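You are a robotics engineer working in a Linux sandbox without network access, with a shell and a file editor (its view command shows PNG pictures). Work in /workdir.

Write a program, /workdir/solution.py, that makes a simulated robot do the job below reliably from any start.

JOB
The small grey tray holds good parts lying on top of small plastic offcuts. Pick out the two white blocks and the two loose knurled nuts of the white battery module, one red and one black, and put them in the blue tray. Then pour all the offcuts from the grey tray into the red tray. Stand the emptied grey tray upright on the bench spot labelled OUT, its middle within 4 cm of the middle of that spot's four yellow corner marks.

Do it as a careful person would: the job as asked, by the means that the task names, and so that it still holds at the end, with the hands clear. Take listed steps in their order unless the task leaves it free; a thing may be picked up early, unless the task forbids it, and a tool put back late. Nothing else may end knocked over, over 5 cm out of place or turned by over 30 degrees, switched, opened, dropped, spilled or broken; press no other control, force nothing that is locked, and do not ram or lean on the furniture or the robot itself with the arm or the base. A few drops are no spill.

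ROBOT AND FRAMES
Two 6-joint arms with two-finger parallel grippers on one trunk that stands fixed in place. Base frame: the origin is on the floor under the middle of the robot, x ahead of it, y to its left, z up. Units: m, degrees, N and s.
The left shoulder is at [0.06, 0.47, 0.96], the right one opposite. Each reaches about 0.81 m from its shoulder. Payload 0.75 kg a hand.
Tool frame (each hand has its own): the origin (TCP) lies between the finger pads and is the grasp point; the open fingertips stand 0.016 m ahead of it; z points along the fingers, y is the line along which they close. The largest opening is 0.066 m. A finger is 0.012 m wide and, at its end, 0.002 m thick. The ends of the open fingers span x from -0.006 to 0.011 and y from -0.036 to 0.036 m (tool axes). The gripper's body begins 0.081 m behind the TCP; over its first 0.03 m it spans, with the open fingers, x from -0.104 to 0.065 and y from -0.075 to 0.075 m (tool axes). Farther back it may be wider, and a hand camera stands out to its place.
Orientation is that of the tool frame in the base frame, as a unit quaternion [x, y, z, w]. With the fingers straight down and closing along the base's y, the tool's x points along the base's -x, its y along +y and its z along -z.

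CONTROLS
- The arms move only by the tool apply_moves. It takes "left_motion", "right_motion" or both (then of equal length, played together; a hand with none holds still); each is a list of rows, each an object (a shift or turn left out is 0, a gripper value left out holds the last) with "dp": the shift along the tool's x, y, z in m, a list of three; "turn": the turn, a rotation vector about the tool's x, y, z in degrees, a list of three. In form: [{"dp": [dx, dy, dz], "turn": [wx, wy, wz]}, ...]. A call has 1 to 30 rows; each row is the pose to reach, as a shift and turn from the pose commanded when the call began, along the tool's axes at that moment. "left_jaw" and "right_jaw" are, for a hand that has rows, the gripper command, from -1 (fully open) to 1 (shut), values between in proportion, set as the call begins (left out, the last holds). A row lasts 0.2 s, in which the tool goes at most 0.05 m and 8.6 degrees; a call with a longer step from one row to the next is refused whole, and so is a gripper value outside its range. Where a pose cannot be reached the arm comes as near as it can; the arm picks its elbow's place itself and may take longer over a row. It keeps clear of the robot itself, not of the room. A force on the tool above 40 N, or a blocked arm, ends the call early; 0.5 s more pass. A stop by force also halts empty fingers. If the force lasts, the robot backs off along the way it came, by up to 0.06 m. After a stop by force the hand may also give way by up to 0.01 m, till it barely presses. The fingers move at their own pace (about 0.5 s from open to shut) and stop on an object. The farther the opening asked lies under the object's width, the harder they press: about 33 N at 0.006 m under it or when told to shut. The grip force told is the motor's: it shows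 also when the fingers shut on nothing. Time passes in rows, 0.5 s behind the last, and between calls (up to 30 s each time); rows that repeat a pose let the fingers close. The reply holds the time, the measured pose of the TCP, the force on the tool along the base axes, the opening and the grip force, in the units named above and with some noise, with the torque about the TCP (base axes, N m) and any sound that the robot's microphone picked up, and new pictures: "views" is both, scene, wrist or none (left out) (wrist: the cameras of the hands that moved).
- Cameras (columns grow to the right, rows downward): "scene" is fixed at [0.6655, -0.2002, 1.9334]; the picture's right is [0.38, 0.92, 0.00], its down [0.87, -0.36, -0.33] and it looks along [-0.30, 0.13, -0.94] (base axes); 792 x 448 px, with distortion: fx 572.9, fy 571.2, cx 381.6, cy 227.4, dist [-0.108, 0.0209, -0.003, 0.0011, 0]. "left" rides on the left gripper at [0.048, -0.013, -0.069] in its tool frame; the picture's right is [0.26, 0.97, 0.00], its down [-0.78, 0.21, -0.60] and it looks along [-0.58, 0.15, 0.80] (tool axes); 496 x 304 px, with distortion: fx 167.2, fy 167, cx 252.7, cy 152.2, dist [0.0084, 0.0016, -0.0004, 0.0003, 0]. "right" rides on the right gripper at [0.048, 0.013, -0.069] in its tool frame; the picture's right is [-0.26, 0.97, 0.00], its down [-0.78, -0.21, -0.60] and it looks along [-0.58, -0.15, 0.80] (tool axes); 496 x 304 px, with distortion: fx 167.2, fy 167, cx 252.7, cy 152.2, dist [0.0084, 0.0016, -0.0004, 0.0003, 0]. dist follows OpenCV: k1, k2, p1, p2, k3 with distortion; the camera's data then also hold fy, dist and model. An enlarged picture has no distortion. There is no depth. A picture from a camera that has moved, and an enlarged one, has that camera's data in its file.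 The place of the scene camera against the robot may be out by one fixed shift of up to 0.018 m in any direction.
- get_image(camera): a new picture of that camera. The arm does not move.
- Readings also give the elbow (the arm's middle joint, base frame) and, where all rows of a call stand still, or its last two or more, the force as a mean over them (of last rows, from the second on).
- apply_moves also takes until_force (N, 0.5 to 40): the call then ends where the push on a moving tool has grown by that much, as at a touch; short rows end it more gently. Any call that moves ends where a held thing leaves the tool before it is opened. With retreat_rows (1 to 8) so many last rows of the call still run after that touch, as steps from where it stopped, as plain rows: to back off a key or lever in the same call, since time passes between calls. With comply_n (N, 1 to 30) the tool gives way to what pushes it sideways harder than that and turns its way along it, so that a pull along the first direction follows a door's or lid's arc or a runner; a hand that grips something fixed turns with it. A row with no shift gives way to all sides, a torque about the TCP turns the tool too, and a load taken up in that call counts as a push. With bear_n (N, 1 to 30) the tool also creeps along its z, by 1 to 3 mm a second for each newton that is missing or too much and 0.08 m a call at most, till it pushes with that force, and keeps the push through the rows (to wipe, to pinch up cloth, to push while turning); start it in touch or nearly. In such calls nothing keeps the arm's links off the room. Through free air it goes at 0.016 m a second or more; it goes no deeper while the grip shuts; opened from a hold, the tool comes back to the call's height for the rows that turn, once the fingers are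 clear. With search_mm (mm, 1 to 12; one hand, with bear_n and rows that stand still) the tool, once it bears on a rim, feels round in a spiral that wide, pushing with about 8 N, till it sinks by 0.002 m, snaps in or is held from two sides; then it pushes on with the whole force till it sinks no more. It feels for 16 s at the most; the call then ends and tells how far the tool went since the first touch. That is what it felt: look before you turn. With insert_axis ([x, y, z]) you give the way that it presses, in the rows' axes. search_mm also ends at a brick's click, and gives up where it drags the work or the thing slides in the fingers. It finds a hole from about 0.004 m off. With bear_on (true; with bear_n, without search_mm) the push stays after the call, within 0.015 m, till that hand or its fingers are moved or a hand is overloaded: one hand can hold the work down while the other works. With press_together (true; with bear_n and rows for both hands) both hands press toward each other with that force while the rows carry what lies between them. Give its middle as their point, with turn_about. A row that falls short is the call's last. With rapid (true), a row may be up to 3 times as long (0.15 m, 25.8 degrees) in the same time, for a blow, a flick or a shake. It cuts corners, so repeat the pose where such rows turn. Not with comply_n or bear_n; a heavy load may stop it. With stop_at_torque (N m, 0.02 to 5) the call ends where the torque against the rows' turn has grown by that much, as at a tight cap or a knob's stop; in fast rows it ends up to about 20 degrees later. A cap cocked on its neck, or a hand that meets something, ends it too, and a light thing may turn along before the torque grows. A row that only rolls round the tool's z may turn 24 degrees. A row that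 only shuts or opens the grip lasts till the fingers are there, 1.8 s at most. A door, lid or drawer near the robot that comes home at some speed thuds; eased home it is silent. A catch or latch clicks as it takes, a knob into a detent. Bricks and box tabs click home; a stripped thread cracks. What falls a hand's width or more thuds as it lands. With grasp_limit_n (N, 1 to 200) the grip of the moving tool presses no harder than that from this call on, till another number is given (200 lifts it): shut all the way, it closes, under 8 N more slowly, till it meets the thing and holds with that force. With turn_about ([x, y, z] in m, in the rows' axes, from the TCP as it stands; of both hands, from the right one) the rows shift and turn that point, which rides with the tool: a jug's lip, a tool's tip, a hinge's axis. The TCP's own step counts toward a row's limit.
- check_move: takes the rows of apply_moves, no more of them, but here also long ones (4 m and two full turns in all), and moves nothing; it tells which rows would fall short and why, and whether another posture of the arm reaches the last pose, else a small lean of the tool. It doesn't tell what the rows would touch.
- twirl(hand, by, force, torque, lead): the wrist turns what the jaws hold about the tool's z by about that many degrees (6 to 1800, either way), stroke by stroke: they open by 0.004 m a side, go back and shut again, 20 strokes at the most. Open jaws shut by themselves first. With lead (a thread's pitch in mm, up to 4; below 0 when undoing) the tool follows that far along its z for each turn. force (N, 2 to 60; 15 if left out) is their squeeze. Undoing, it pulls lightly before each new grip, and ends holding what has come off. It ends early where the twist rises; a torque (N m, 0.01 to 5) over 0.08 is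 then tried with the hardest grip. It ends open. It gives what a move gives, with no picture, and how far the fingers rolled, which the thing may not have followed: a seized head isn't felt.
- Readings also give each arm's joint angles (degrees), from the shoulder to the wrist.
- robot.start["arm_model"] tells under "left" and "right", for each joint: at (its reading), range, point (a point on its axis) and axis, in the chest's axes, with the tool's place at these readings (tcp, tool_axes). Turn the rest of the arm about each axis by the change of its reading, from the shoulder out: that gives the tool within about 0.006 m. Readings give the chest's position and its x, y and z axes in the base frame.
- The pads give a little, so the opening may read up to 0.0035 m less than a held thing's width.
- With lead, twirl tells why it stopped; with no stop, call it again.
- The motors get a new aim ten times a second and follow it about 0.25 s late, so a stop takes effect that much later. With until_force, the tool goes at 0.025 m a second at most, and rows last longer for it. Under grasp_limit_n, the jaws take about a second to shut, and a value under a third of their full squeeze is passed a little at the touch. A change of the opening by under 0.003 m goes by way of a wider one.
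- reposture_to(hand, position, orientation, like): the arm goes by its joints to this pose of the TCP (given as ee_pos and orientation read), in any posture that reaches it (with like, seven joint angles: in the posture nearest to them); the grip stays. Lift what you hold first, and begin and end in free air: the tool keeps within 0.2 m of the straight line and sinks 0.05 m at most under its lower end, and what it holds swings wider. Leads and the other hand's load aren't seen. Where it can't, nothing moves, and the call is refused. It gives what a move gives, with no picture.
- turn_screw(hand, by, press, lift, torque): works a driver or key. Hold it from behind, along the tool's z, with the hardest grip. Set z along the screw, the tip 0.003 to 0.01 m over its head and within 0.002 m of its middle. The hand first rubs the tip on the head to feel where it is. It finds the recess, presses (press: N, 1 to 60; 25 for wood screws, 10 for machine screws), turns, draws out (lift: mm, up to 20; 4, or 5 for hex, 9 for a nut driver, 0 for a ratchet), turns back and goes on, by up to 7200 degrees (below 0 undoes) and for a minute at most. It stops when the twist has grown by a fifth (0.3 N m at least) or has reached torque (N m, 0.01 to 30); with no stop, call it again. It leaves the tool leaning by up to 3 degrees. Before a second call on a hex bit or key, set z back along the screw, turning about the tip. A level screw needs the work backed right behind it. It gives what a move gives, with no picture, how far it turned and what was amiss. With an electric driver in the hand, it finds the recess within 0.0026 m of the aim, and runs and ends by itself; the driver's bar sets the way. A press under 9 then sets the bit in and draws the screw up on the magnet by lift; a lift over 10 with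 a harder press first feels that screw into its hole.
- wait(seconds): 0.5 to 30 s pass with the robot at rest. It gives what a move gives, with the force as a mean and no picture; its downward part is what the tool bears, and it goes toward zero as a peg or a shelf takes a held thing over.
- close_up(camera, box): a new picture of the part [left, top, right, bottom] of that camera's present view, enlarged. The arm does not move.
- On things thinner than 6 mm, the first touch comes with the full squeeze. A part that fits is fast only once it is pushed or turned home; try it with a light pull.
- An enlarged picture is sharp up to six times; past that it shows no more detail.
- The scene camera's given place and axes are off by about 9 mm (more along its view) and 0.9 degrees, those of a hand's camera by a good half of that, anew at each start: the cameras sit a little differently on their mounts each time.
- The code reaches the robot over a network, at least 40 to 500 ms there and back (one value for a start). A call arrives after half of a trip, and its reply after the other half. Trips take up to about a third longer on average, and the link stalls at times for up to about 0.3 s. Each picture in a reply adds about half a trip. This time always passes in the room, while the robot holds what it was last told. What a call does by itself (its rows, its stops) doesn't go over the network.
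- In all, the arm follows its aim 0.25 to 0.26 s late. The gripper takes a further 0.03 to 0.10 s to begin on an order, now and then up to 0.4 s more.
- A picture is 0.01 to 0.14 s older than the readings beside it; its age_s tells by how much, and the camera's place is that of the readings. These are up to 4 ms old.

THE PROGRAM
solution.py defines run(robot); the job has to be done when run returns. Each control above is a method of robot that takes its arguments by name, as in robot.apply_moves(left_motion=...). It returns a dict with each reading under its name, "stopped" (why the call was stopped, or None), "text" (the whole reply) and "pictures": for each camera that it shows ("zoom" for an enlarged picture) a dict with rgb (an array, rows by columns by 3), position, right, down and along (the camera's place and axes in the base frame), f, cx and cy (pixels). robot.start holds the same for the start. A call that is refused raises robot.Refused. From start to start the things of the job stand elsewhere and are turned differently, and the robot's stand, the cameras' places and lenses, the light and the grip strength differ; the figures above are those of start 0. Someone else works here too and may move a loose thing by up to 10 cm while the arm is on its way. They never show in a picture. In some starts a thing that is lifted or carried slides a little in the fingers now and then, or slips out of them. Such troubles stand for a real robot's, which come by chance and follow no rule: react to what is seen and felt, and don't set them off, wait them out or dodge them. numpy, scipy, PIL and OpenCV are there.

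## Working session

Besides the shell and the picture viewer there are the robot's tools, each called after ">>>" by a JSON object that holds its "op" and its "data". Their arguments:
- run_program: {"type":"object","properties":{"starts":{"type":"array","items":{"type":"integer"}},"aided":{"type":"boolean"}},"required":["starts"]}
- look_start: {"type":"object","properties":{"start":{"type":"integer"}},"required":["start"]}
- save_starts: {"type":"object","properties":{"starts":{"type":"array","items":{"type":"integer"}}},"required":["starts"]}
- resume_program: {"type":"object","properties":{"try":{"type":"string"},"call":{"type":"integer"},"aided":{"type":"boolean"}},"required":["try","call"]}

Start 0 reads:
clock: 0.0
left_ee_pos: [0.2906, 0.2035, 1.1772]
left_orientation: [0.001, 1.0, 0.004, -0.003]
left_ft_force: [0.3, -1.2, 0.8]
left_ft_torque: [-0.04, 0.04, -0.03]
left_width: 0.0659
left_grip_force: 0.0
left_joint angles: [49.2, 4.1, 0.0, 62.0, 0.0, 114.6, 49.0]
left_elbow: [0.1132, 0.409, 1.2549]
right_ee_pos: [0.3003, -0.4703, 1.1581]
right_orientation: [0.001, 1.0, -0.001, -0.003]
right_ft_force: [0.4, -0.3, -0.5]
right_ft_torque: [-0.02, -0.04, 0.03]
right_width: 0.0659
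right_grip_force: 0.0
right_joint angles: [0.0, -19.3, 0.0, 90.8, -0.1, 108.9, 0.1]
right_elbow: [0.0169, -0.47, 1.2628]
chest position: [0.0, 0.0001, 0.9602]
chest axes: [[1.0, 0.0, 0.0], [0.0, 1.0, 0.0], [0.0, 0.0, 1.0]]
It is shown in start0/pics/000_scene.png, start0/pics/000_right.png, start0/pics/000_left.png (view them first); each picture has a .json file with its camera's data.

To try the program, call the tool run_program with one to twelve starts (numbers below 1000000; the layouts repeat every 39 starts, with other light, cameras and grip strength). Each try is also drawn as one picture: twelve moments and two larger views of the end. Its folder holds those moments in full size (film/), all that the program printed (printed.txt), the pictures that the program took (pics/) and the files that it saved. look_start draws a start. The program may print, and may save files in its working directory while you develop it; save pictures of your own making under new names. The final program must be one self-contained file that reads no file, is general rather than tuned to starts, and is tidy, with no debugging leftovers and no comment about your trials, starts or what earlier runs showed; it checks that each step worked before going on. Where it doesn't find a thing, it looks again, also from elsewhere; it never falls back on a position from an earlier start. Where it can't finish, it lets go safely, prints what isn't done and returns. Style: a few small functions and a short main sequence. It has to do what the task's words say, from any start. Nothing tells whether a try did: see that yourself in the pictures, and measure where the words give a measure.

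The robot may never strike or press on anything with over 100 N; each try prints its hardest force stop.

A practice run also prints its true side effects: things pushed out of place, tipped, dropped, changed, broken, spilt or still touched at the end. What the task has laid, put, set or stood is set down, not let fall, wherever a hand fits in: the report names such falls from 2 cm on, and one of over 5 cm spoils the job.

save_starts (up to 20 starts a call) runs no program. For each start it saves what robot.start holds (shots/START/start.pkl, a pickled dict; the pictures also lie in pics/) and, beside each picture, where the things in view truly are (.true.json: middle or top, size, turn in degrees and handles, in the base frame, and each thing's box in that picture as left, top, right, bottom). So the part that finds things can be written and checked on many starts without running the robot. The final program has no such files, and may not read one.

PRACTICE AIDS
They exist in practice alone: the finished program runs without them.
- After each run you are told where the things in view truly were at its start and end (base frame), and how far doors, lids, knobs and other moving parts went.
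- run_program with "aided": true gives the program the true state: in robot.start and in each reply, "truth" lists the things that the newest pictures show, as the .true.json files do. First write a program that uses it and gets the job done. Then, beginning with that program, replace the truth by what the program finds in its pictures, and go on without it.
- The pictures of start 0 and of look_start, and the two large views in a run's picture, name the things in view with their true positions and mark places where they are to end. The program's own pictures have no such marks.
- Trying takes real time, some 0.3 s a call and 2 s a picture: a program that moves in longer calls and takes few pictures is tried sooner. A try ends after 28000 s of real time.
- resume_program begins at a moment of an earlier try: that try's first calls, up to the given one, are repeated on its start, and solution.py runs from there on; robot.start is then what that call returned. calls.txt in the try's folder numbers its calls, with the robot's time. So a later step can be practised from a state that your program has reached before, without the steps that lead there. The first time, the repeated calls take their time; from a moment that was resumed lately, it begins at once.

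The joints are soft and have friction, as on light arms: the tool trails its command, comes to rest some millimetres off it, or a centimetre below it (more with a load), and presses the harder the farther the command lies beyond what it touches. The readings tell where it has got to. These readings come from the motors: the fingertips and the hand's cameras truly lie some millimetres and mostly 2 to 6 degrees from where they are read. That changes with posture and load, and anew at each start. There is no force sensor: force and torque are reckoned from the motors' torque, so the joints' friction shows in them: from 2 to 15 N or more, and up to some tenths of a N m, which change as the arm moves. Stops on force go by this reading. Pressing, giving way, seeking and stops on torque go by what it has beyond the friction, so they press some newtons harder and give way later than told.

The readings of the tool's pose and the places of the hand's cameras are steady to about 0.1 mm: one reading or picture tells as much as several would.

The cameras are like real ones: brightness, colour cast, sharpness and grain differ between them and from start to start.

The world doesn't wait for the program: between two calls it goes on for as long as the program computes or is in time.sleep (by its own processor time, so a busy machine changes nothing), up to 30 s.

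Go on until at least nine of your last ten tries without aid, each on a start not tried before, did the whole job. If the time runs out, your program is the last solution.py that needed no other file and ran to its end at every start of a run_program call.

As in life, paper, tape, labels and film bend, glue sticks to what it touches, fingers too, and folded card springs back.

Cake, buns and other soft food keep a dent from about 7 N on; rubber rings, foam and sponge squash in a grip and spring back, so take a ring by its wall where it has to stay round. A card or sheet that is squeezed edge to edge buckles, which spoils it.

```bash
cd /workdir; ls -laR . | head -50; cat start0/pics/*.json; nproc; free -g; python3 -c "import cv2, scipy, numpy; print(cv2.__version__, scipy.__version__, numpy.__version__)"; pip list 2>/dev/null
```

```text
.:
total 16
drwxr-xr-x  4 agent agent 4096 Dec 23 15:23 .
drwxr-xr-x 22 root  root  4096 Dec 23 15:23 ..
drwxr-xr-x  2 agent agent 4096 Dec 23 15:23 pics
drwxr-xr-x  3 agent agent 4096 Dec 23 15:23 start0

./pics:
total 8
drwxr-xr-x 2 agent agent 4096 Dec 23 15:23 .
drwxr-xr-x 4 agent agent 4096 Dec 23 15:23 ..

./start0:
total 12
drwxr-xr-x 3 agent agent 4096 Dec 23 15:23 .
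drwxr-xr-x 4 agent agent 4096 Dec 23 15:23 ..
drwxr-xr-x 2 agent agent 4096 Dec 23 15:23 pics

./start0/pics:
total 904
drwxr-xr-x 2 agent agent   4096 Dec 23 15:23 .
drwxr-xr-x 3 agent agent   4096 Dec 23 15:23 ..
-rw-r--r-- 1 agent agent    272 Jan  1  1970 000_left.json
-rw-r--r-- 1 agent agent 207185 Jan  1  1970 000_left.png
-rw-r--r-- 1 agent agent    279 Jan  1  1970 000_right.json
-rw-r--r-- 1 agent agent 202984 Jan  1  1970 000_right.png
-rw-r--r-- 1 agent agent    274 Jan  1  1970 000_scene.json
-rw-r--r-- 1 agent agent 487705 Jan  1  1970 000_scene.png
{"position": [0.2437, 0.1908, 1.2477], "right": [-0.2548, 0.9669, 0.009], "down": [0.7796, 0.2, 0.5935], "along": [0.5722, 0.1582, -0.8048], "f": 167.2, "cx": 252.7, "cy": 152.2, "fy": 167.0, "dist": [0.0084, 0.0016, -0.0004, 0.0003, 0], "model": "radial", "age_s": 0.113}{"position": [0.2536, -0.4569, 1.2273], "right": [0.2578, 0.9662, -0.0041], "down": [0.7783, -0.2051, 0.5934], "along": [0.5726, -0.1562, -0.8049], "f": 167.2, "cx": 252.7, "cy": 152.2, "fy": 167.0, "dist": [0.0084, 0.0016, -0.0004, 0.0003, 0], "model": "radial", "age_s": 0.083}{"position": [0.6655, -0.2002, 1.9334], "right": [0.384, 0.9233, 0.0], "down": [0.8721, -0.3627, -0.3287], "along": [-0.3035, 0.1262, -0.9445], "f": 572.9, "cx": 381.6, "cy": 227.4, "fy": 571.2, "dist": [-0.108, 0.0209, -0.003, 0.0011, 0], "model": "radial", "age_s": 0.114}2
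               total        used        free      shared  buff/cache   available
Mem:               3           0           3           0           0           3
Swap:              0           0           0
4.12.0 1.16.1 2.3.5
```

View /workdir/start0/pics/000_scene.png

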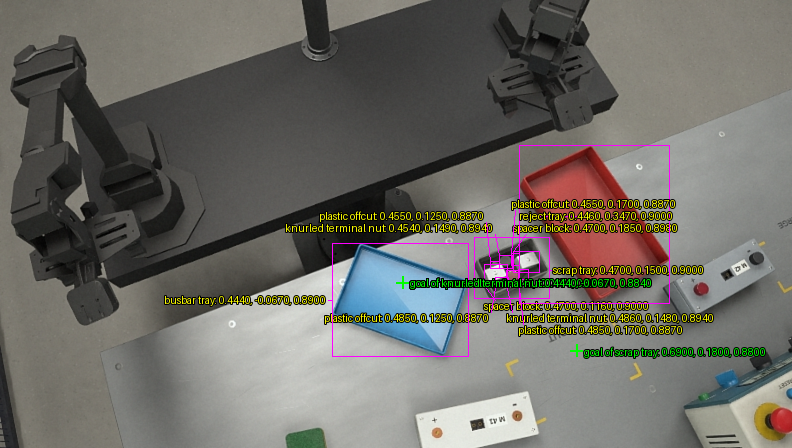

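View /workdir/start0/pics/000_right.png

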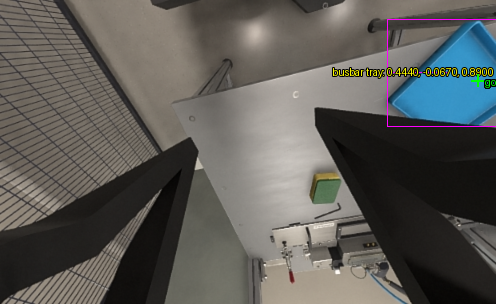

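View /workdir/start0/pics/000_left.png

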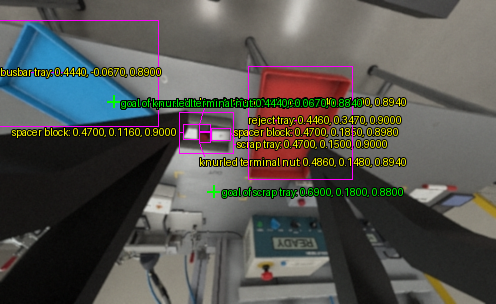

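>>> {"op": "save_starts", "data": {"starts": [0,1,2,3,4,5,6,7,8,9,10,11,12,13,14,15,16,17,18,19]}}

```text
shots/0: start.pkl, pics/000_scene.true.json, pics/000_right.true.json, pics/000_left.true.json
shots/1: start.pkl, pics/000_scene.true.json, pics/000_right.true.json, pics/000_left.true.json
shots/2: start.pkl, pics/000_scene.true.json, pics/000_right.true.json, pics/000_left.true.json
shots/3: start.pkl, pics/000_scene.true.json, pics/000_right.true.json, pics/000_left.true.json
shots/4: start.pkl, pics/000_scene.true.json, pics/000_right.true.json, pics/000_left.true.json
shots/5: start.pkl, pics/000_scene.true.json, pics/000_right.true.json, pics/000_left.true.json
shots/6: start.pkl, pics/000_scene.true.json, pics/000_right.true.json, pics/000_left.true.json
shots/7: start.pkl, pics/000_scene.true.json, pics/000_right.true.json, pics/000_left.true.json
shots/8: start.pkl, pics/000_scene.true.json, pics/000_right.true.json, pics/000_left.true.json
shots/9: start.pkl, pics/000_scene.true.json, pics/000_right.true.json, pics/000_left.true.json
shots/10: start.pkl, pics/000_scene.true.json, pics/000_right.true.json, pics/000_left.true.json
shots/11: start.pkl, pics/000_scene.true.json, pics/000_right.true.json, pics/000_left.true.json
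shots/12: start.pkl, pics/000_scene.true.json, pics/000_right.true.json, pics/000_left.true.json
shots/13: start.pkl, pics/000_scene.true.json, pics/000_right.true.json, pics/000_left.true.json
shots/14: start.pkl, pics/000_scene.true.json, pics/000_right.true.json, pics/000_left.true.json
shots/15: start.pkl, pics/000_scene.true.json, pics/000_right.true.json, pics/000_left.true.json
shots/16: start.pkl, pics/000_scene.true.json, pics/000_right.true.json, pics/000_left.true.json
shots/17: start.pkl, pics/000_scene.true.json, pics/000_right.true.json, pics/000_left.true.json
shots/18: start.pkl, pics/000_scene.true.json, pics/000_right.true.json, pics/000_left.true.json
shots/19: start.pkl, pics/000_scene.true.json, pics/000_right.true.json, pics/000_left.true.json
```

```bash
cd /workdir; ls -R shots/0; cat shots/0/pics/000_scene.true.json; echo; python3 -c "
import pickle, numpy as np
s=pickle.load(open('shots/0/start.pkl','rb'))
for k,v in s.items():
    if k=='pictures':
        for c,p in v.items():
            print(c,{a:(b.shape if hasattr(b,'shape') else b) for a,b in p.items()})
    else: print(k,':',v)
"
```

```text
shots/0:
pics
start.pkl

shots/0/pics:
000_left.json
000_left.png
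000_left.true.json
000_right.json
000_right.png
000_right.true.json
000_scene.json
000_scene.png
000_scene.true.json
{"time_s": 0.0, "things": [{"name": "spacer block", "centre": [0.47, 0.116, 0.9], "size": [0.036, 0.026, 0.02], "yaw": 90.0, "tilt": 0, "foot_top_z": [0.89, 0.91], "box": [484, 264, 507, 285]}, {"name": "busbar tray", "top": [0.444, -0.067, 0.884], "size": [0.214, 0.144], "yaw": 48.0}, {"name": "spacer block", "centre": [0.47, 0.185, 0.898], "size": [0.04, 0.026, 0.018], "yaw": 89.0, "tilt": 13, "foot_top_z": [0.884, 0.911], "box": [513, 251, 539, 272]}, {"name": "knurled terminal nut", "centre": [0.486, 0.148, 0.894], "size": [0.023, 0.023, 0.014], "yaw": 89.0, "tilt": 18, "foot_top_z": [0.883, 0.905], "box": [506, 270, 519, 283]}, {"name": "knurled terminal nut", "centre": [0.454, 0.149, 0.894], "size": [0.023, 0.023, 0.014], "yaw": 92.0, "tilt": 16, "foot_top_z": [0.883, 0.905], "box": [499, 255, 512, 268]}, {"name": "scrap tray", "centre": [0.47, 0.15, 0.9], "size": [0.12, 0.075, 0.04], "yaw": 90.0, "tilt": 0, "foot_top_z": [0.88, 0.92], "box": [474, 237, 549, 298]}, {"name": "reject tray", "centre": [0.446, 0.347, 0.9], "size": [0.28, 0.17, 0.04], "yaw": -175.0, "tilt": 0, "foot_top_z": [0.88, 0.92], "box": [519, 145, 669, 303]}, {"name": "plastic offcut", "centre": [0.485, 0.125, 0.887], "size": [0.022, 0.014, 0.006], "yaw": 90.0, "tilt": 0, "foot_top_z": [0.884, 0.89], "box": [495, 277, 508, 287]}, {"name": "plastic offcut", "centre": [0.485, 0.17, 0.887], "size": [0.022, 0.014, 0.006], "yaw": 110.0, "tilt": 0, "foot_top_z": [0.884, 0.89], "box": [518, 269, 528, 279]}, {"name": "plastic offcut", "centre": [0.455, 0.125, 0.887], "size": [0.022, 0.014, 0.006], "yaw": 130.0, "tilt": 0, "foot_top_z": [0.884, 0.89], "box": [490, 261, 499, 268]}, {"name":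 "plastic offcut", "centre": [0.455, 0.17, 0.887], "size": [0.022, 0.014, 0.006], "yaw": 150.0, "tilt": 0, "foot_top_z": [0.884, 0.89], "box": [511, 253, 519, 265]}, {"name": "outfeed spot", "top": [0.69, 0.18, 0.88], "size": [0.22, 0.12], "yaw": 90.0}, {"name": "busbar tray", "centre": [0.444, -0.067, 0.89], "size": [0.22, 0.15, 0.02], "yaw": 48.0, "tilt": 0, "foot_top_z": [0.88, 0.9], "box": [332, 243, 468, 356]}]}
stopped : None
text : clock: 0.0
left_ee_pos: [0.2906, 0.2035, 1.1772]
left_orientation: [0.001, 1.0, 0.004, -0.003]
left_ft_force: [0.3, -1.2, 0.8]
left_ft_torque: [-0.04, 0.04, -0.03]
left_width: 0.0659
left_grip_force: 0.0
left_joint angles: [49.2, 4.1, 0.0, 62.0, 0.0, 114.6, 49.0]
left_elbow: [0.1132, 0.409, 1.2549]
right_ee_pos: [0.3003, -0.4703, 1.1581]
right_orientation: [0.001, 1.0, -0.001, -0.003]
right_ft_force: [0.4, -0.3, -0.5]
right_ft_torque: [-0.02, -0.04, 0.03]
right_width: 0.0659
right_grip_force: 0.0
right_joint angles: [0.0, -19.3, 0.0, 90.8, -0.1, 108.9, 0.1]
right_elbow: [0.0169, -0.47, 1.2628]
chest position: [0.0, 0.0001, 0.9602]
chest axes: [[1.0, 0.0, 0.0], [0.0, 1.0, 0.0], [0.0, 0.0, 1.0]]
clock : 0.0
left_ee_pos : [0.2906, 0.2035, 1.1772]
left_orientation : [0.001, 1.0, 0.004, -0.003]
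left_ft_force : [0.3, -1.2, 0.8]
left_ft_torque : [-0.04, 0.04, -0.03]
left_width : 0.0659
left_grip_force : 0.0
left_joint angles : [49.2, 4.1, 0.0, 62.0, 0.0, 114.6, 49.0]
left_elbow : [0.1132, 0.409, 1.2549]
right_ee_pos : [0.3003, -0.4703, 1.1581]
right_orientation : [0.001, 1.0, -0.001, -0.003]
right_ft_force : [0.4, -0.3, -0.5]
right_ft_torque : [-0.02, -0.04, 0.03]
right_width : 0.0659
right_grip_force : 0.0
right_joint angles : [0.0, -19.3, 0.0, 90.8, -0.1, 108.9, 0.1]
right_elbow : [0.0169, -0.47, 1.2628]
chest position : [0.0, 0.0001, 0.9602]
chest axes : [[1.0, 0.0, 0.0], [0.0, 1.0, 0.0], [0.0, 0.0, 1.0]]
scene {'position': (3,), 'right': (3,), 'down': (3,), 'along': (3,), 'f': 572.9, 'cx': 381.6, 'cy': 227.4, 'fy': 571.2, 'dist': (5,), 'model': 'radial', 'age_s': 0.114, 'rgb': (448, 792, 3)}
right {'position': (3,), 'right': (3,), 'down': (3,), 'along': (3,), 'f': 167.2, 'cx': 252.7, 'cy': 152.2, 'fy': 167.0, 'dist': (5,), 'model': 'radial', 'age_s': 0.083, 'rgb': (304, 496, 3)}
left {'position': (3,), 'right': (3,), 'down': (3,), 'along': (3,), 'f': 167.2, 'cx': 252.7, 'cy': 152.2, 'fy': 167.0, 'dist': (5,), 'model': 'radial', 'age_s': 0.113, 'rgb': (304, 496, 3)}
arm_model : {'left': {'at': [49.18, 4.06, 0.0, 61.96, -0.01, 114.65, 49.02], 'range': [[-175.0, 175.0], [-104.0, 70.0], [0.0, 0.0], [2.0, 178.0], [-175.0, 175.0], [-105.0, 126.0], [-175.0, 175.0]], 'point': [[0.06, 0.47, -0.048], [0.06, 0.47, 0.0], [0.06, 0.47, 0.0], [0.1127, 0.409, 0.295], [0.2322, 0.2707, 0.3763], [0.2919, 0.2015, 0.417], [0.2911, 0.2025, 0.3122]], 'axis': [[0.0, 0.0, -1.0], [0.7568, 0.6537, 0.0], [0.0, 0.0, 0.0], [0.7568, 0.6537, 0.0], [-0.5973, 0.6914, -0.4065], [0.7567, 0.6538, 0.0002], [0.0074, -0.0089, 0.9999]], 'slides': [False, False, False, False, False, False, False], 'tcp':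 [0.2905, 0.2033, 0.2172], 'tool_axes': [[-1.0, 0.0019, 0.0067], [0.0019, 1.0, 0.0089], [-0.0066, 0.0089, -0.9999]]}, 'right': {'at': [0.01, -19.26, 0.0, 90.75, -0.09, 108.89, 0.07], 'range': [[-175.0, 175.0], [-104.0, 70.0], [0.0, 0.0], [2.0, 178.0], [-175.0, 175.0], [-105.0, 126.0], [-175.0, 175.0]], 'point': [[0.06, -0.47, -0.0481], [0.06, -0.47, 0.0], [0.06, -0.47, 0.0], [0.0172, -0.47, 0.3028], [0.2069, -0.47, 0.3663], [0.3017, -0.47, 0.3981], [0.301, -0.4701, 0.2934]], 'axis': [[0.0, 0.0, 1.0], [-0.0001, 1.0, 0.0], [0.0, 0.0, 0.0], [-0.0001, 1.0, 0.0], [0.9483, 0.0001, 0.3175], [0.0004, 1.0, -0.0015], [-0.0066, -0.0015, -1.0]], 'slides': [False, False, False, False, False, False, False], 'tcp': [0.3005, -0.4703, 0.1984], 'tool_axes': [[-1.0, 0.0024, 0.0058], [0.0024, 1.0, -0.0015], [-0.0058, -0.0015, -1.0]]}}
```

>>> {"op": "save_starts", "data": {"starts": [20,21,22,23,24,25,26,27,28,29,30,31,32,33,34,35,36,37,38]}}

```text
shots/20: start.pkl, pics/000_scene.true.json, pics/000_right.true.json, pics/000_left.true.json
shots/21: start.pkl, pics/000_scene.true.json, pics/000_right.true.json, pics/000_left.true.json
shots/22: start.pkl, pics/000_scene.true.json, pics/000_right.true.json, pics/000_left.true.json
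shots/23: start.pkl, pics/000_scene.true.json, pics/000_right.true.json, pics/000_left.true.json
shots/24: start.pkl, pics/000_scene.true.json, pics/000_right.true.json, pics/000_left.true.json
shots/25: start.pkl, pics/000_scene.true.json, pics/000_right.true.json, pics/000_left.true.json
shots/26: start.pkl, pics/000_scene.true.json, pics/000_right.true.json, pics/000_left.true.json
shots/27: start.pkl, pics/000_scene.true.json, pics/000_right.true.json, pics/000_left.true.json
shots/28: start.pkl, pics/000_scene.true.json, pics/000_right.true.json, pics/000_left.true.json
shots/29: start.pkl, pics/000_scene.true.json, pics/000_right.true.json, pics/000_left.true.json
shots/30: start.pkl, pics/000_scene.true.json, pics/000_right.true.json, pics/000_left.true.json
shots/31: start.pkl, pics/000_scene.true.json, pics/000_right.true.json, pics/000_left.true.json
shots/32: start.pkl, pics/000_scene.true.json, pics/000_right.true.json, pics/000_left.true.json
shots/33: start.pkl, pics/000_scene.true.json, pics/000_right.true.json, pics/000_left.true.json
shots/34: start.pkl, pics/000_scene.true.json, pics/000_right.true.json, pics/000_left.true.json
shots/35: start.pkl, pics/000_scene.true.json, pics/000_right.true.json, pics/000_left.true.json
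shots/36: start.pkl, pics/000_scene.true.json, pics/000_right.true.json, pics/000_left.true.json
shots/37: start.pkl, pics/000_scene.true.json, pics/000_right.true.json, pics/000_left.true.json
shots/38: start.pkl, pics/000_scene.true.json, pics/000_right.true.json, pics/000_left.true.json
```

```bash
cd /workdir; mkdir -p dev; python3 -c "
import json,pickle
for i in range(39):
    t=json.load(open(f'shots/{i}/pics/000_scene.true.json'))['things']
    s=pickle.load(open(f'shots/{i}/start.pkl','rb'))
    d={}
    for x in t:
        d.setdefault(x['name'],[]).append(x)
    def f(n):
        o=[]
        for x in d.get(n,[]):
            if n=='busbar tray' and 'top' in x: continue
            c=x.get('centre',x.get('top'))
            o.append('%.3f,%.3f,%.3f y%.0f'%(*c,x['yaw']))
        return ' | '.join(o)
    print(i,'S',f('scrap tray'),' B',f('busbar tray'),' R',f('reject tray'),' O',f('outfeed spot'), {k:len(v) for k,v in d.items() if k in ('plastic offcut','spacer block','knurled terminal nut')}.values(), set(d)-{'plastic offcut','spacer block','knurled terminal nut','scrap tray','busbar tray','reject tray','outfeed spot'})
for i in range(39):
    s=pickle.load(open(f'shots/{i}/start.pkl','rb'))
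    print(i,s['left_ee_pos'],s['right_ee_pos'],s['chest position'],s['pictures']['scene']['position'],s['pictures']['scene']['along'],s['pictures']['scene']['f'],s['pictures']['left']['f'], s['pictures']['scene']['rgb'].shape)
"
python3 -c "
from PIL import Image
for k in range(0,39,10):
    ids=list(range(k,min(39,k+10)))
    W=Image.new('RGB',(792*2,448*5))
    for j,i in enumerate(ids):
        W.paste(Image.open(f'shots/{i}/pics/000_scene.png'),((j%2)*792,(j//2)*448))
    W.save(f'dev/m{k}.png')
"
```

```text
0 S 0.470,0.150,0.900 y90  B 0.444,-0.067,0.890 y48  R 0.446,0.347,0.900 y-175  O 0.690,0.180,0.880 y90 dict_values([2, 2, 4]) set()
1 S 0.420,0.100,0.900 y90  B 0.439,-0.156,0.890 y168  R 0.423,0.409,0.900 y91  O 0.640,0.130,0.880 y90 dict_values([2, 3, 4]) {'sponge'}
2 S 0.420,0.100,0.900 y90  B 0.426,-0.153,0.890 y-45  R 0.419,0.333,0.900 y82  O 0.640,0.130,0.880 y90 dict_values([2, 3, 4]) {'sponge'}
3 S 0.420,-0.100,0.900 y90  B 0.413,-0.440,0.890 y91  R 0.421,0.259,0.900 y-88  O 0.640,-0.070,0.880 y90 dict_values([2, 3, 4]) {'battery module'}
4 S 0.470,0.150,0.900 y90  B   R 0.424,0.398,0.900 y-73  O 0.690,0.180,0.880 y90 dict_values([2, 2, 4]) set()
5 S 0.470,0.150,0.900 y90  B   R 0.436,0.412,0.900 y114  O 0.690,0.180,0.880 y90 dict_values([2, 2, 4]) set()
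6 S 0.420,0.100,0.900 y90  B 0.354,-0.155,0.890 y89  R 0.428,0.339,0.900 y82  O 0.640,0.130,0.880 y90 dict_values([2, 3, 4]) {'sponge'}
7 S 0.420,-0.200,0.900 y90  B 0.392,-0.408,0.890 y-3  R 0.414,0.176,0.900 y-81  O 0.640,-0.170,0.880 y90 dict_values([2, 3, 4]) {'marker pen'}
8 S 0.420,0.100,0.900 y90  B 0.350,-0.147,0.890 y91  R 0.414,0.400,0.900 y-104  O 0.640,0.130,0.880 y90 dict_values([2, 2, 4]) {'sponge'}
9 S 0.420,0.100,0.900 y90  B 0.408,-0.198,0.890 y-71  R 0.434,0.368,0.900 y99  O 0.640,0.130,0.880 y90 dict_values([2, 3, 4]) {'sponge'}
10 S 0.420,0.100,0.900 y90  B 0.460,-0.160,0.890 y-67  R 0.422,0.380,0.900 y-93  O 0.640,0.130,0.880 y90 dict_values([2, 3, 4]) {'sponge'}
11 S 0.420,0.100,0.900 y90  B 0.438,-0.185,0.890 y95  R 0.421,0.364,0.900 y-102  O 0.640,0.130,0.880 y90 dict_values([2, 3, 4]) {'sponge'}
12 S 0.370,0.150,0.900 y90  B 0.323,-0.130,0.890 y-70  R 0.332,0.436,0.900 y-80  O 0.590,0.180,0.880 y90 dict_values([2, 3, 4]) {'battery module', 'sponge'}
13 S 0.420,0.100,0.900 y90  B 0.386,-0.188,0.890 y-163  R 0.412,0.331,0.900 y-77  O 0.640,0.130,0.880 y90 dict_values([2, 3, 4]) {'sponge'}
14 S 0.420,0.100,0.900 y90  B 0.414,-0.179,0.890 y124  R 0.445,0.418,0.900 y-92  O 0.640,0.130,0.880 y90 dict_values([2, 3, 4]) {'sponge'}
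15 S 0.470,0.150,0.900 y90  B   R 0.433,0.423,0.900 y-63  O 0.690,0.180,0.880 y90 dict_values([2, 3, 4]) set()
16 S 0.470,0.150,0.900 y90  B 0.400,-0.163,0.890 y80  R 0.458,0.382,0.900 y-97  O 0.690,0.180,0.880 y90 dict_values([2, 3, 4]) set()
17 S 0.420,-0.200,0.900 y90  B 0.497,-0.424,0.890 y-85  R 0.386,0.120,0.900 y55  O 0.640,-0.170,0.880 y90 dict_values([2, 3, 4]) {'marker pen'}
18 S 0.370,0.100,0.900 y90  B 0.353,-0.094,0.890 y-82  R 0.339,0.453,0.900 y-121  O 0.590,0.130,0.880 y90 dict_values([2, 3, 4]) {'sponge'}
19 S 0.370,0.100,0.900 y90  B 0.330,-0.178,0.890 y-120  R 0.337,0.480,0.900 y66  O 0.590,0.130,0.880 y90 dict_values([2, 3, 4]) {'battery module', 'sponge'}
20 S 0.370,0.150,0.900 y90  B 0.372,-0.137,0.890 y99  R 0.389,0.470,0.900 y-94  O 0.590,0.180,0.880 y90 dict_values([2, 3, 4]) {'battery module', 'sponge'}
21 S 0.470,0.150,0.900 y90  B 0.430,-0.185,0.890 y133  R 0.437,0.415,0.900 y63  O 0.690,0.180,0.880 y90 dict_values([2, 2, 2]) set()
22 S 0.420,0.100,0.900 y90  B 0.384,-0.194,0.890 y-177  R 0.411,0.503,0.900 y113  O 0.640,0.130,0.880 y90 dict_values([2, 3, 4]) {'battery module', 'sponge'}
23 S 0.470,0.150,0.900 y90  B   R 0.414,0.375,0.900 y94  O 0.690,0.180,0.880 y90 dict_values([2, 3, 4]) set()
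24 S 0.370,0.100,0.900 y90  B 0.410,-0.181,0.890 y-65  R 0.326,0.393,0.900 y-74  O 0.590,0.130,0.880 y90 dict_values([2, 3, 4]) {'sponge'}
25 S 0.420,0.100,0.900 y90  B 0.421,-0.207,0.890 y168  R 0.402,0.375,0.900 y120  O 0.640,0.130,0.880 y90 dict_values([2, 3, 4]) {'sponge'}
26 S 0.420,0.100,0.900 y90  B   R 0.396,0.396,0.900 y124  O 0.640,0.130,0.880 y90 dict_values([2, 3, 4]) {'sponge'}
27 S 0.370,0.150,0.900 y90  B   R 0.336,0.441,0.900 y-99  O 0.590,0.180,0.880 y90 dict_values([2, 3, 4]) {'battery module', 'sponge'}
28 S 0.420,-0.200,0.900 y90  B 0.478,-0.408,0.890 y49  R 0.372,0.104,0.900 y89  O 0.640,-0.170,0.880 y90 dict_values([2, 3, 4]) {'marker pen'}
29 S 0.470,0.150,0.900 y90  B   R 0.478,0.387,0.900 y-79  O 0.690,0.180,0.880 y90 dict_values([2, 2, 4]) set()
30 S 0.420,0.100,0.900 y90  B 0.385,-0.223,0.890 y-51  R 0.401,0.469,0.900 y-82  O 0.640,0.130,0.880 y90 dict_values([2, 3, 4]) {'sponge'}
31 S 0.420,0.100,0.900 y90  B 0.370,-0.097,0.890 y98  R 0.392,0.352,0.900 y119  O 0.640,0.130,0.880 y90 dict_values([2, 3, 3]) {'battery module', 'sponge'}
32 S 0.370,0.150,0.900 y90  B   R 0.388,0.469,0.900 y-98  O 0.590,0.180,0.880 y90 dict_values([2, 3, 4]) {'sponge'}
33 S 0.370,0.100,0.900 y90  B 0.357,-0.136,0.890 y121  R 0.342,0.441,0.900 y-1  O 0.590,0.130,0.880 y90 dict_values([2, 3, 4]) {'sponge'}
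34 S 0.420,0.100,0.900 y90  B   R 0.398,0.447,0.900 y118  O 0.640,0.130,0.880 y90 dict_values([2, 3, 4]) {'sponge'}
35 S 0.370,0.150,0.900 y90  B 0.332,-0.123,0.890 y104  R 0.400,0.468,0.900 y-93  O 0.590,0.180,0.880 y90 dict_values([2, 3, 4]) {'battery module', 'sponge'}
36 S 0.470,0.150,0.900 y90  B   R 0.462,0.417,0.900 y-67  O 0.690,0.180,0.880 y90 dict_values([2, 2, 4]) set()
37 S 0.370,-0.250,0.900 y90  B 0.366,-0.463,0.890 y-51  R 0.365,0.059,0.900 y-86  O 0.590,-0.220,0.880 y90 dict_values([2, 3, 4]) {'marker pen', 'index card'}
38 S 0.370,-0.050,0.900 y90  B 0.356,-0.221,0.890 y-169  R 0.338,0.144,0.900 y175  O 0.590,-0.020,0.880 y90 dict_values([2, 4, 4]) {'battery module'}
0 [0.2906, 0.2035, 1.1772] [0.3003, -0.4703, 1.1581] [0.0, 0.0001, 0.9602] [ 0.6655 -0.2002  1.9334] [-0.3035  0.1262 -0.9445] 572.9 167.2 (448, 792, 3)
1 [0.2964, 0.195, 1.1775] [0.3004, -0.47, 1.1586] [0.0002, -0.0, 0.96] [0.6123 0.0805 1.9904] [-0.2136 -0.0613 -0.975 ] 568.6 167.2 (448, 792, 3)
2 [0.2891, 0.2051, 1.1778] [0.3006, -0.4704, 1.158] [0.0001, 0.0001, 0.96] [ 0.5576 -0.1349  1.9561] [-0.1682  0.1254 -0.9777] 572.9 167.2 (448, 792, 3)
3 [0.3004, 0.4698, 1.1737] [0.2786, -0.2193, 1.1777] [-0.0001, 0.0, 0.96] [ 0.58   -0.4011  1.9257] [-0.2059  0.2177 -0.9541] 489.0 167.2 (448, 792, 3)
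4 [0.2782, 0.2187, 1.1776] [0.301, -0.4703, 1.1582] [0.0002, -0.0001, 0.9599] [0.6608 0.0096 2.0134] [-0.2039 -0.0456 -0.9779] 553.9 167.2 (448, 792, 3)
5 [0.3032, 0.2887, 1.1776] [0.3007, -0.4701, 1.1581] [0.0001, 0.0, 0.96] [ 0.6376 -0.1215  2.0054] [-0.2008  0.0706 -0.9771] 572.9 167.2 (448, 792, 3)
6 [0.305, 0.1801, 1.1774] [0.3005, -0.4704, 1.1586] [-0.0, -0.0, 0.9599] [ 0.6568 -0.2378  1.8988] [-0.3143  0.149  -0.9376] 572.9 167.2 (448, 792, 3)
7 [0.3004, 0.47, 1.1763] [0.2701, -0.2304, 1.1779] [0.0, -0.0, 0.9601] [0.7102 0.0285 1.9345] [-0.3152  0.0032 -0.949 ] 534.7 167.2 (448, 792, 3)
8 [0.2843, 0.2116, 1.2021] [0.3006, -0.4706, 1.1583] [-0.0002, -0.0001, 0.9599] [0.5595 0.3122 1.9547] [-0.2891 -0.2137 -0.9331] 490.7 167.2 (448, 792, 3)
9 [0.2739, 0.2255, 1.1776] [0.3005, -0.4701, 1.158] [-0.0, -0.0, 0.96] [ 0.5884 -0.0615  1.9721] [-0.2042  0.0032 -0.9789] 543.0 167.2 (448, 792, 3)
10 [0.2841, 0.2112, 1.1774] [0.3003, -0.4701, 1.1583] [0.0002, 0.0, 0.96] [0.5802 0.1086 1.9811] [-0.1724  0.0074 -0.985 ] 572.9 167.2 (448, 792, 3)
11 [0.2743, 0.2246, 1.1771] [0.3005, -0.4697, 1.1581] [0.0, 0.0001, 0.96] [0.6843 0.2989 1.9201] [-0.3536 -0.21   -0.9115] 538.3 167.2 (448, 792, 3)
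12 [0.3121, 0.2786, 1.1778] [0.3006, -0.4702, 1.1582] [-0.0001, 0.0001, 0.9599] [ 0.4945 -0.059   2.0186] [-0.2075  0.0933 -0.9738] 540.3 167.2 (448, 792, 3)
13 [0.2786, 0.2192, 1.1776] [0.3005, -0.4698, 1.1583] [0.0002, -0.0001, 0.9601] [ 0.5936 -0.0271  1.9615] [-0.1977 -0.0288 -0.9798] 510.4 167.2 (448, 792, 3)
14 [0.3013, 0.1873, 1.1773] [0.3, -0.4703, 1.1585] [-0.0002, -0.0, 0.96] [0.3394 0.1253 2.0024] [ 0.0274 -0.0098 -0.9996] 521.9 167.2 (448, 792, 3)
15 [0.3004, 0.2918, 1.1779] [0.3003, -0.4699, 1.158] [-0.0, 0.0001, 0.9599] [0.641  0.0981 2.0285] [-0.2008 -0.0518 -0.9783] 556.4 167.2 (448, 792, 3)
16 [0.3084, 0.2832, 1.1779] [0.3003, -0.47, 1.1585] [-0.0, -0.0, 0.96] [ 0.4955 -0.1709  1.9811] [-0.0932  0.1923 -0.9769] 549.3 167.2 (448, 792, 3)
17 [0.3006, 0.4704, 1.1752] [0.2809, -0.3104, 1.1784] [0.0, 0.0002, 0.9599] [ 0.5315 -0.0731  2.0078] [-0.1431 -0.054  -0.9882] 572.9 167.2 (448, 792, 3)
18 [0.2915, 0.2022, 1.1768] [0.3007, -0.4695, 1.1587] [-0.0001, 0.0001, 0.9599] [ 0.1195 -0.1035  2.0059] [ 0.165   0.1744 -0.9708] 558.5 167.2 (448, 792, 3)
19 [0.3049, 0.287, 1.1778] [0.3009, -0.4698, 1.1582] [-0.0001, 0.0001, 0.96] [0.6604 0.2509 2.0069] [-0.3403 -0.0785 -0.9371] 549.0 167.2 (448, 792, 3)
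20 [0.2835, 0.3084, 1.1781] [0.3007, -0.4697, 1.1584] [0.0, -0.0001, 0.9598] [ 0.5888 -0.02    2.0114] [-0.228   0.0096 -0.9736] 553.6 167.2 (448, 792, 3)
21 [0.2743, 0.2243, 1.1772] [0.3004, -0.4704, 1.1585] [0.0001, -0.0001, 0.9601] [0.766  0.3189 1.9498] [-0.3829 -0.2158 -0.8982] 504.0 167.2 (448, 792, 3)
22 [0.3093, 0.2823, 1.178] [0.3004, -0.4698, 1.1581] [0.0, -0.0, 0.96] [0.6461 0.1136 2.0408] [-0.2499 -0.0494 -0.967 ] 543.0 167.2 (448, 792, 3)
23 [0.3052, 0.2865, 1.1773] [0.3004, -0.4699, 1.1583] [0.0001, -0.0, 0.96] [ 0.6382 -0.0287  1.9961] [-0.2069 -0.0397 -0.9776] 511.4 167.2 (448, 792, 3)
24 [0.2732, 0.226, 1.1782] [0.3004, -0.4702, 1.1742] [0.0, -0.0, 0.9601] [0.3768 0.1196 2.0209] [-0.0172 -0.0087 -0.9998] 572.9 167.2 (448, 792, 3)
25 [0.2981, 0.1921, 1.1773] [0.3002, -0.4704, 1.1584] [-0.0, 0.0001, 0.9601] [0.4896 0.0882 2.0147] [-0.0761 -0.0168 -0.997 ] 505.8 167.2 (448, 792, 3)
26 [0.2882, 0.2074, 1.1773] [0.3006, -0.4701, 1.1587] [0.0001, 0.0, 0.9598] [ 0.5414 -0.1253  2.0128] [-0.1925  0.1566 -0.9687] 563.5 167.2 (448, 792, 3)
27 [0.2987, 0.2938, 1.1775] [0.3007, -0.47, 1.1579] [0.0, 0.0, 0.96] [4.1810e-01 5.0000e-04 2.0328e+00] [-0.0898  0.0715 -0.9934] 522.9 167.2 (448, 792, 3)
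28 [0.3002, 0.4698, 1.1749] [0.2783, -0.3127, 1.1779] [-0.0, -0.0, 0.96] [ 0.5146 -0.0622  2.017 ] [-0.1035 -0.0948 -0.9901] 572.9 167.2 (448, 792, 3)
29 [0.2975, 0.2943, 1.1774] [0.3007, -0.4698, 1.158] [0.0, 0.0, 0.9601] [0.6527 0.3094 1.9644] [-0.2477 -0.2083 -0.9462] 551.1 167.2 (448, 792, 3)
30 [0.2914, 0.2008, 1.177] [0.3002, -0.4698, 1.1585] [0.0002, 0.0003, 0.96] [ 0.5421 -0.0228  2.0296] [-0.1947  0.0212 -0.9806] 569.6 167.2 (448, 792, 3)
31 [0.2771, 0.221, 1.1769] [0.3006, -0.47, 1.1582] [-0.0002, -0.0001, 0.96] [ 0.6627 -0.0538  1.9667] [-0.2672 -0.0079 -0.9636] 538.3 167.2 (448, 792, 3)
32 [0.2748, 0.2247, 1.1998] [0.3008, -0.47, 1.1585] [-0.0, 0.0, 0.96] [ 0.5088 -0.1884  1.9914] [-0.1934  0.24   -0.9513] 533.6 167.2 (448, 792, 3)
33 [0.2948, 0.197, 1.1775] [0.3007, -0.47, 1.1741] [-0.0002, -0.0001, 0.9598] [ 0.7041 -0.0705  1.9545] [-0.3416  0.0206 -0.9396] 567.4 167.2 (448, 792, 3)
34 [0.3041, 0.2882, 1.2036] [0.3007, -0.4703, 1.1584] [-0.0001, 0.0, 0.9601] [0.602  0.1454 2.0343] [-0.1702 -0.0021 -0.9854] 572.9 167.2 (448, 792, 3)
35 [0.2853, 0.306, 1.1774] [0.3003, -0.4706, 1.1585] [-0.0001, 0.0, 0.9601] [0.5415 0.1639 2.0078] [-0.1692 -0.0163 -0.9854] 502.0 167.2 (448, 792, 3)
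36 [0.2819, 0.2146, 1.177] [0.3006, -0.4696, 1.1586] [-0.0001, -0.0001, 0.96] [0.6627 0.1598 2.0103] [-0.2517 -0.099  -0.9627] 528.9 167.2 (448, 792, 3)
37 [0.3001, 0.4698, 1.1586] [0.2505, -0.3349, 1.2027] [0.0001, -0.0, 0.9601] [0.5891 0.031  2.0088] [-0.2398 -0.0303 -0.9703] 567.5 167.2 (448, 792, 3)
38 [0.3004, 0.4705, 1.175] [0.2926, -0.1999, 1.1777] [-0.0001, -0.0001, 0.9598] [0.4021 0.1609 1.8985] [-0.0504 -0.2245 -0.9732] 572.9 167.2 (448, 792, 3)
```

View /workdir/dev/m0.png

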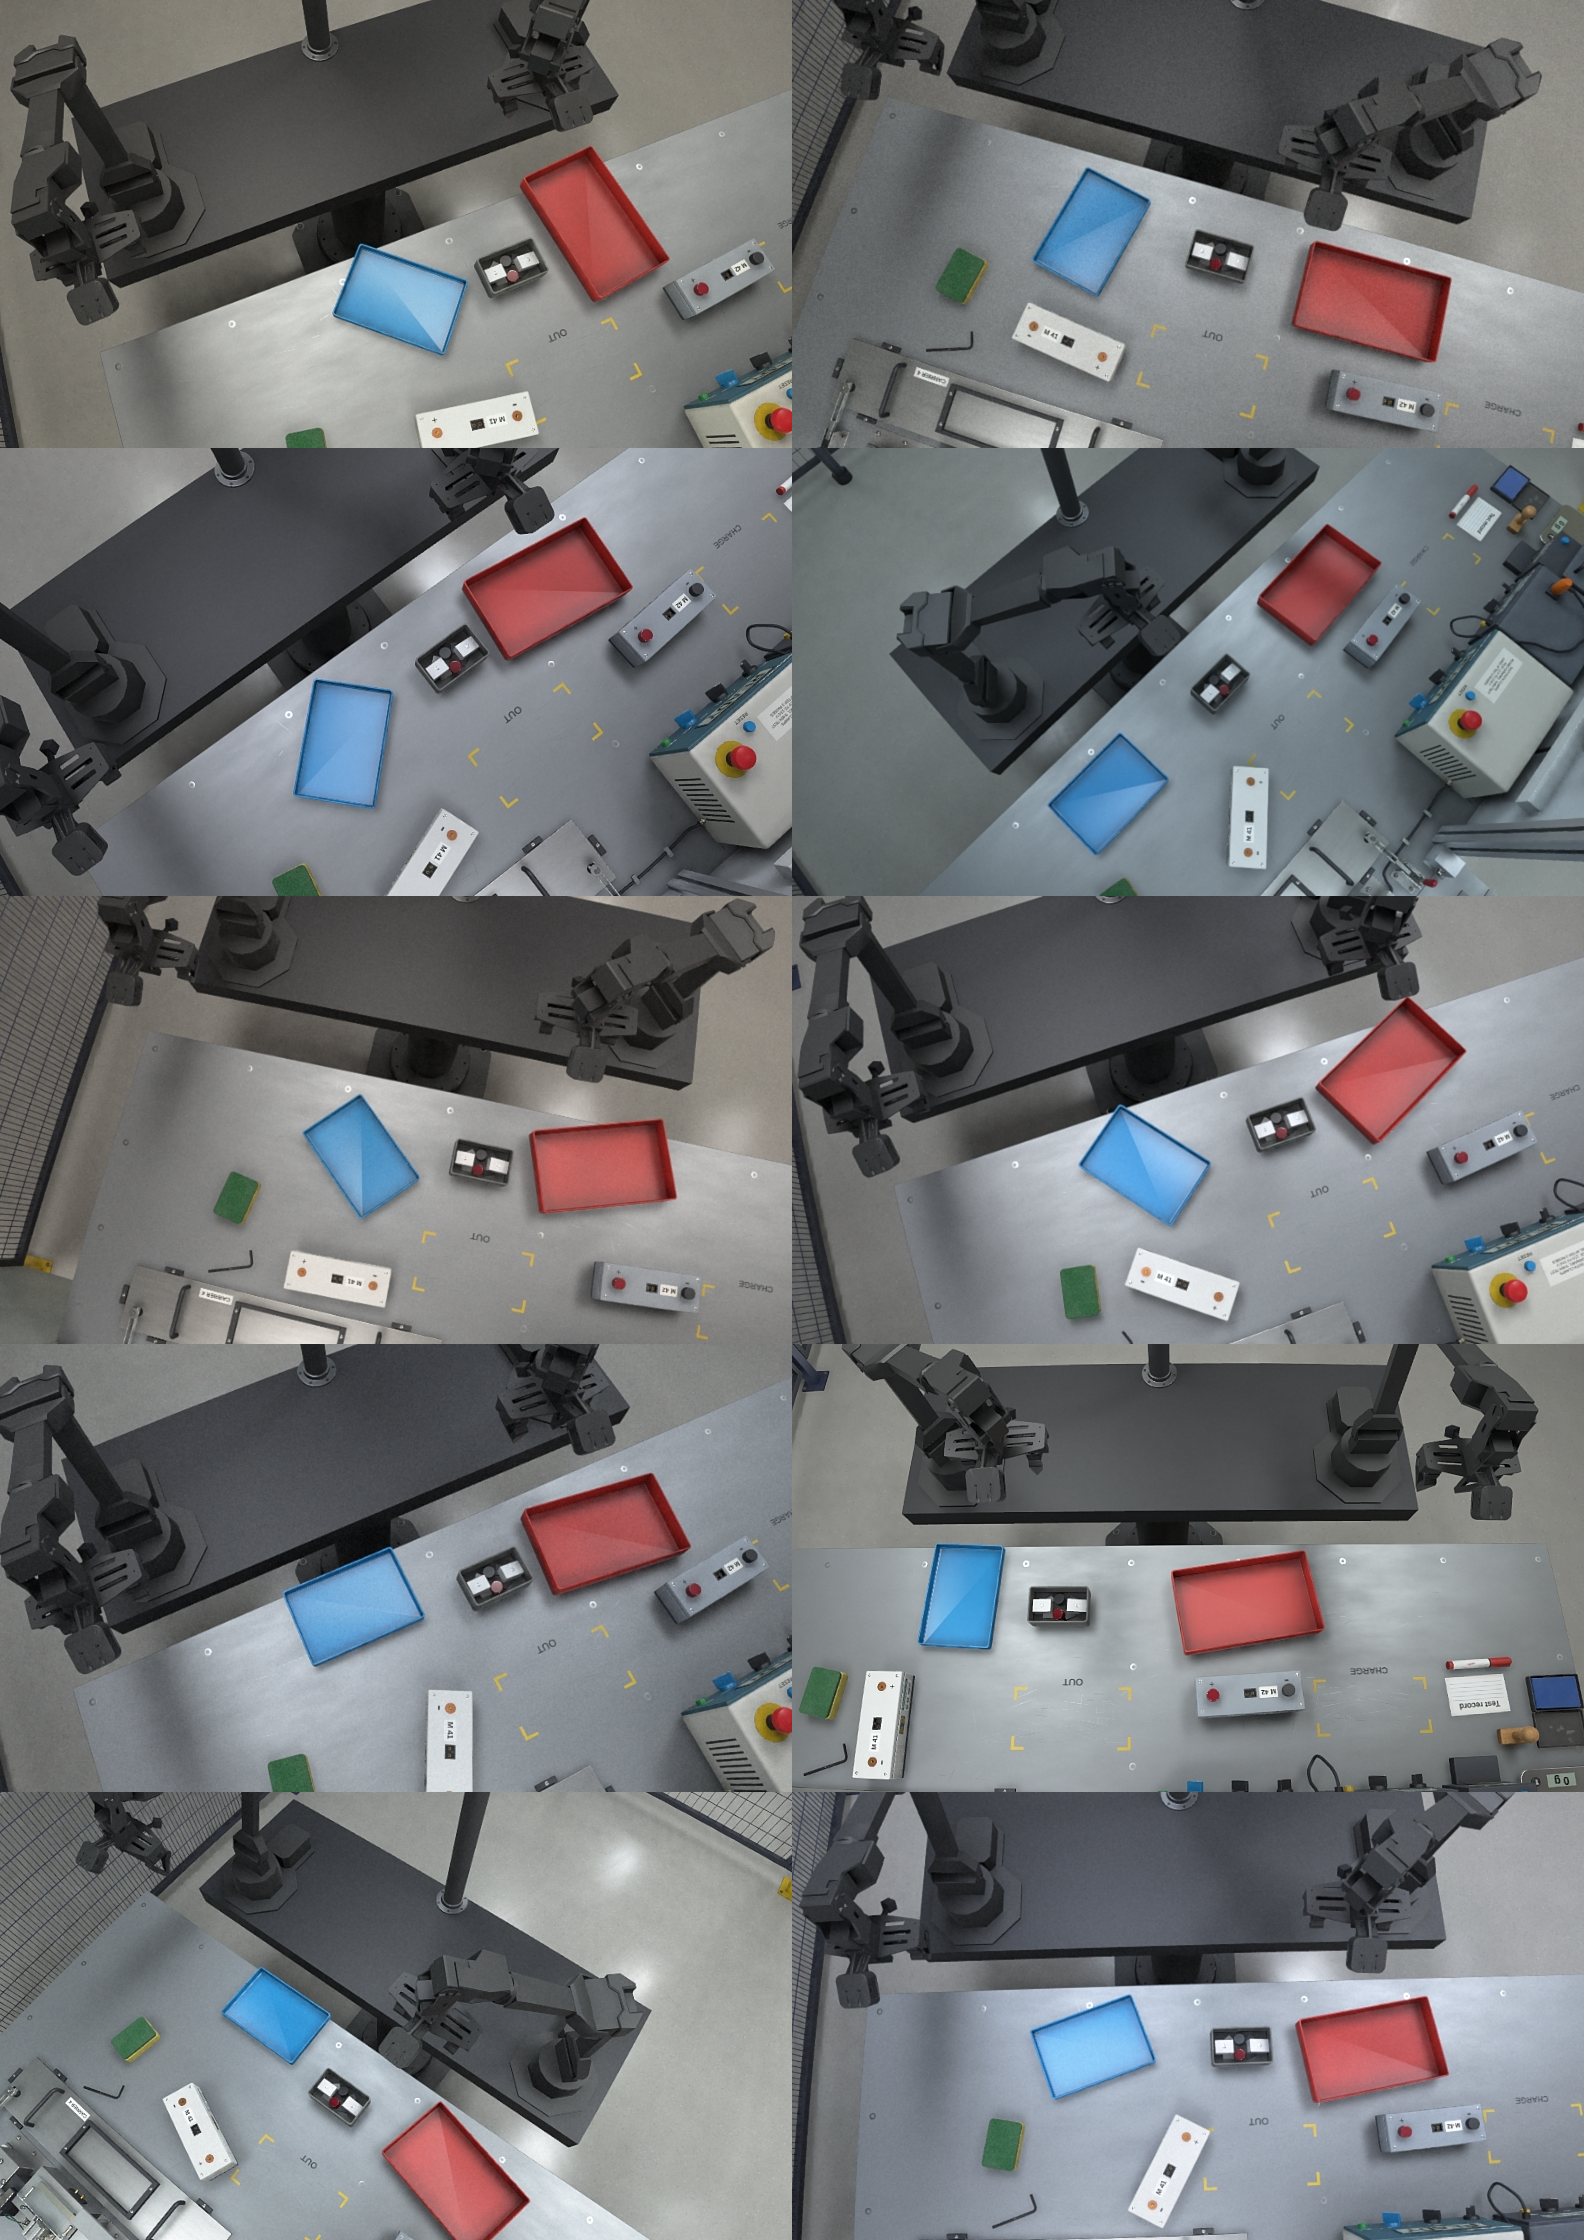

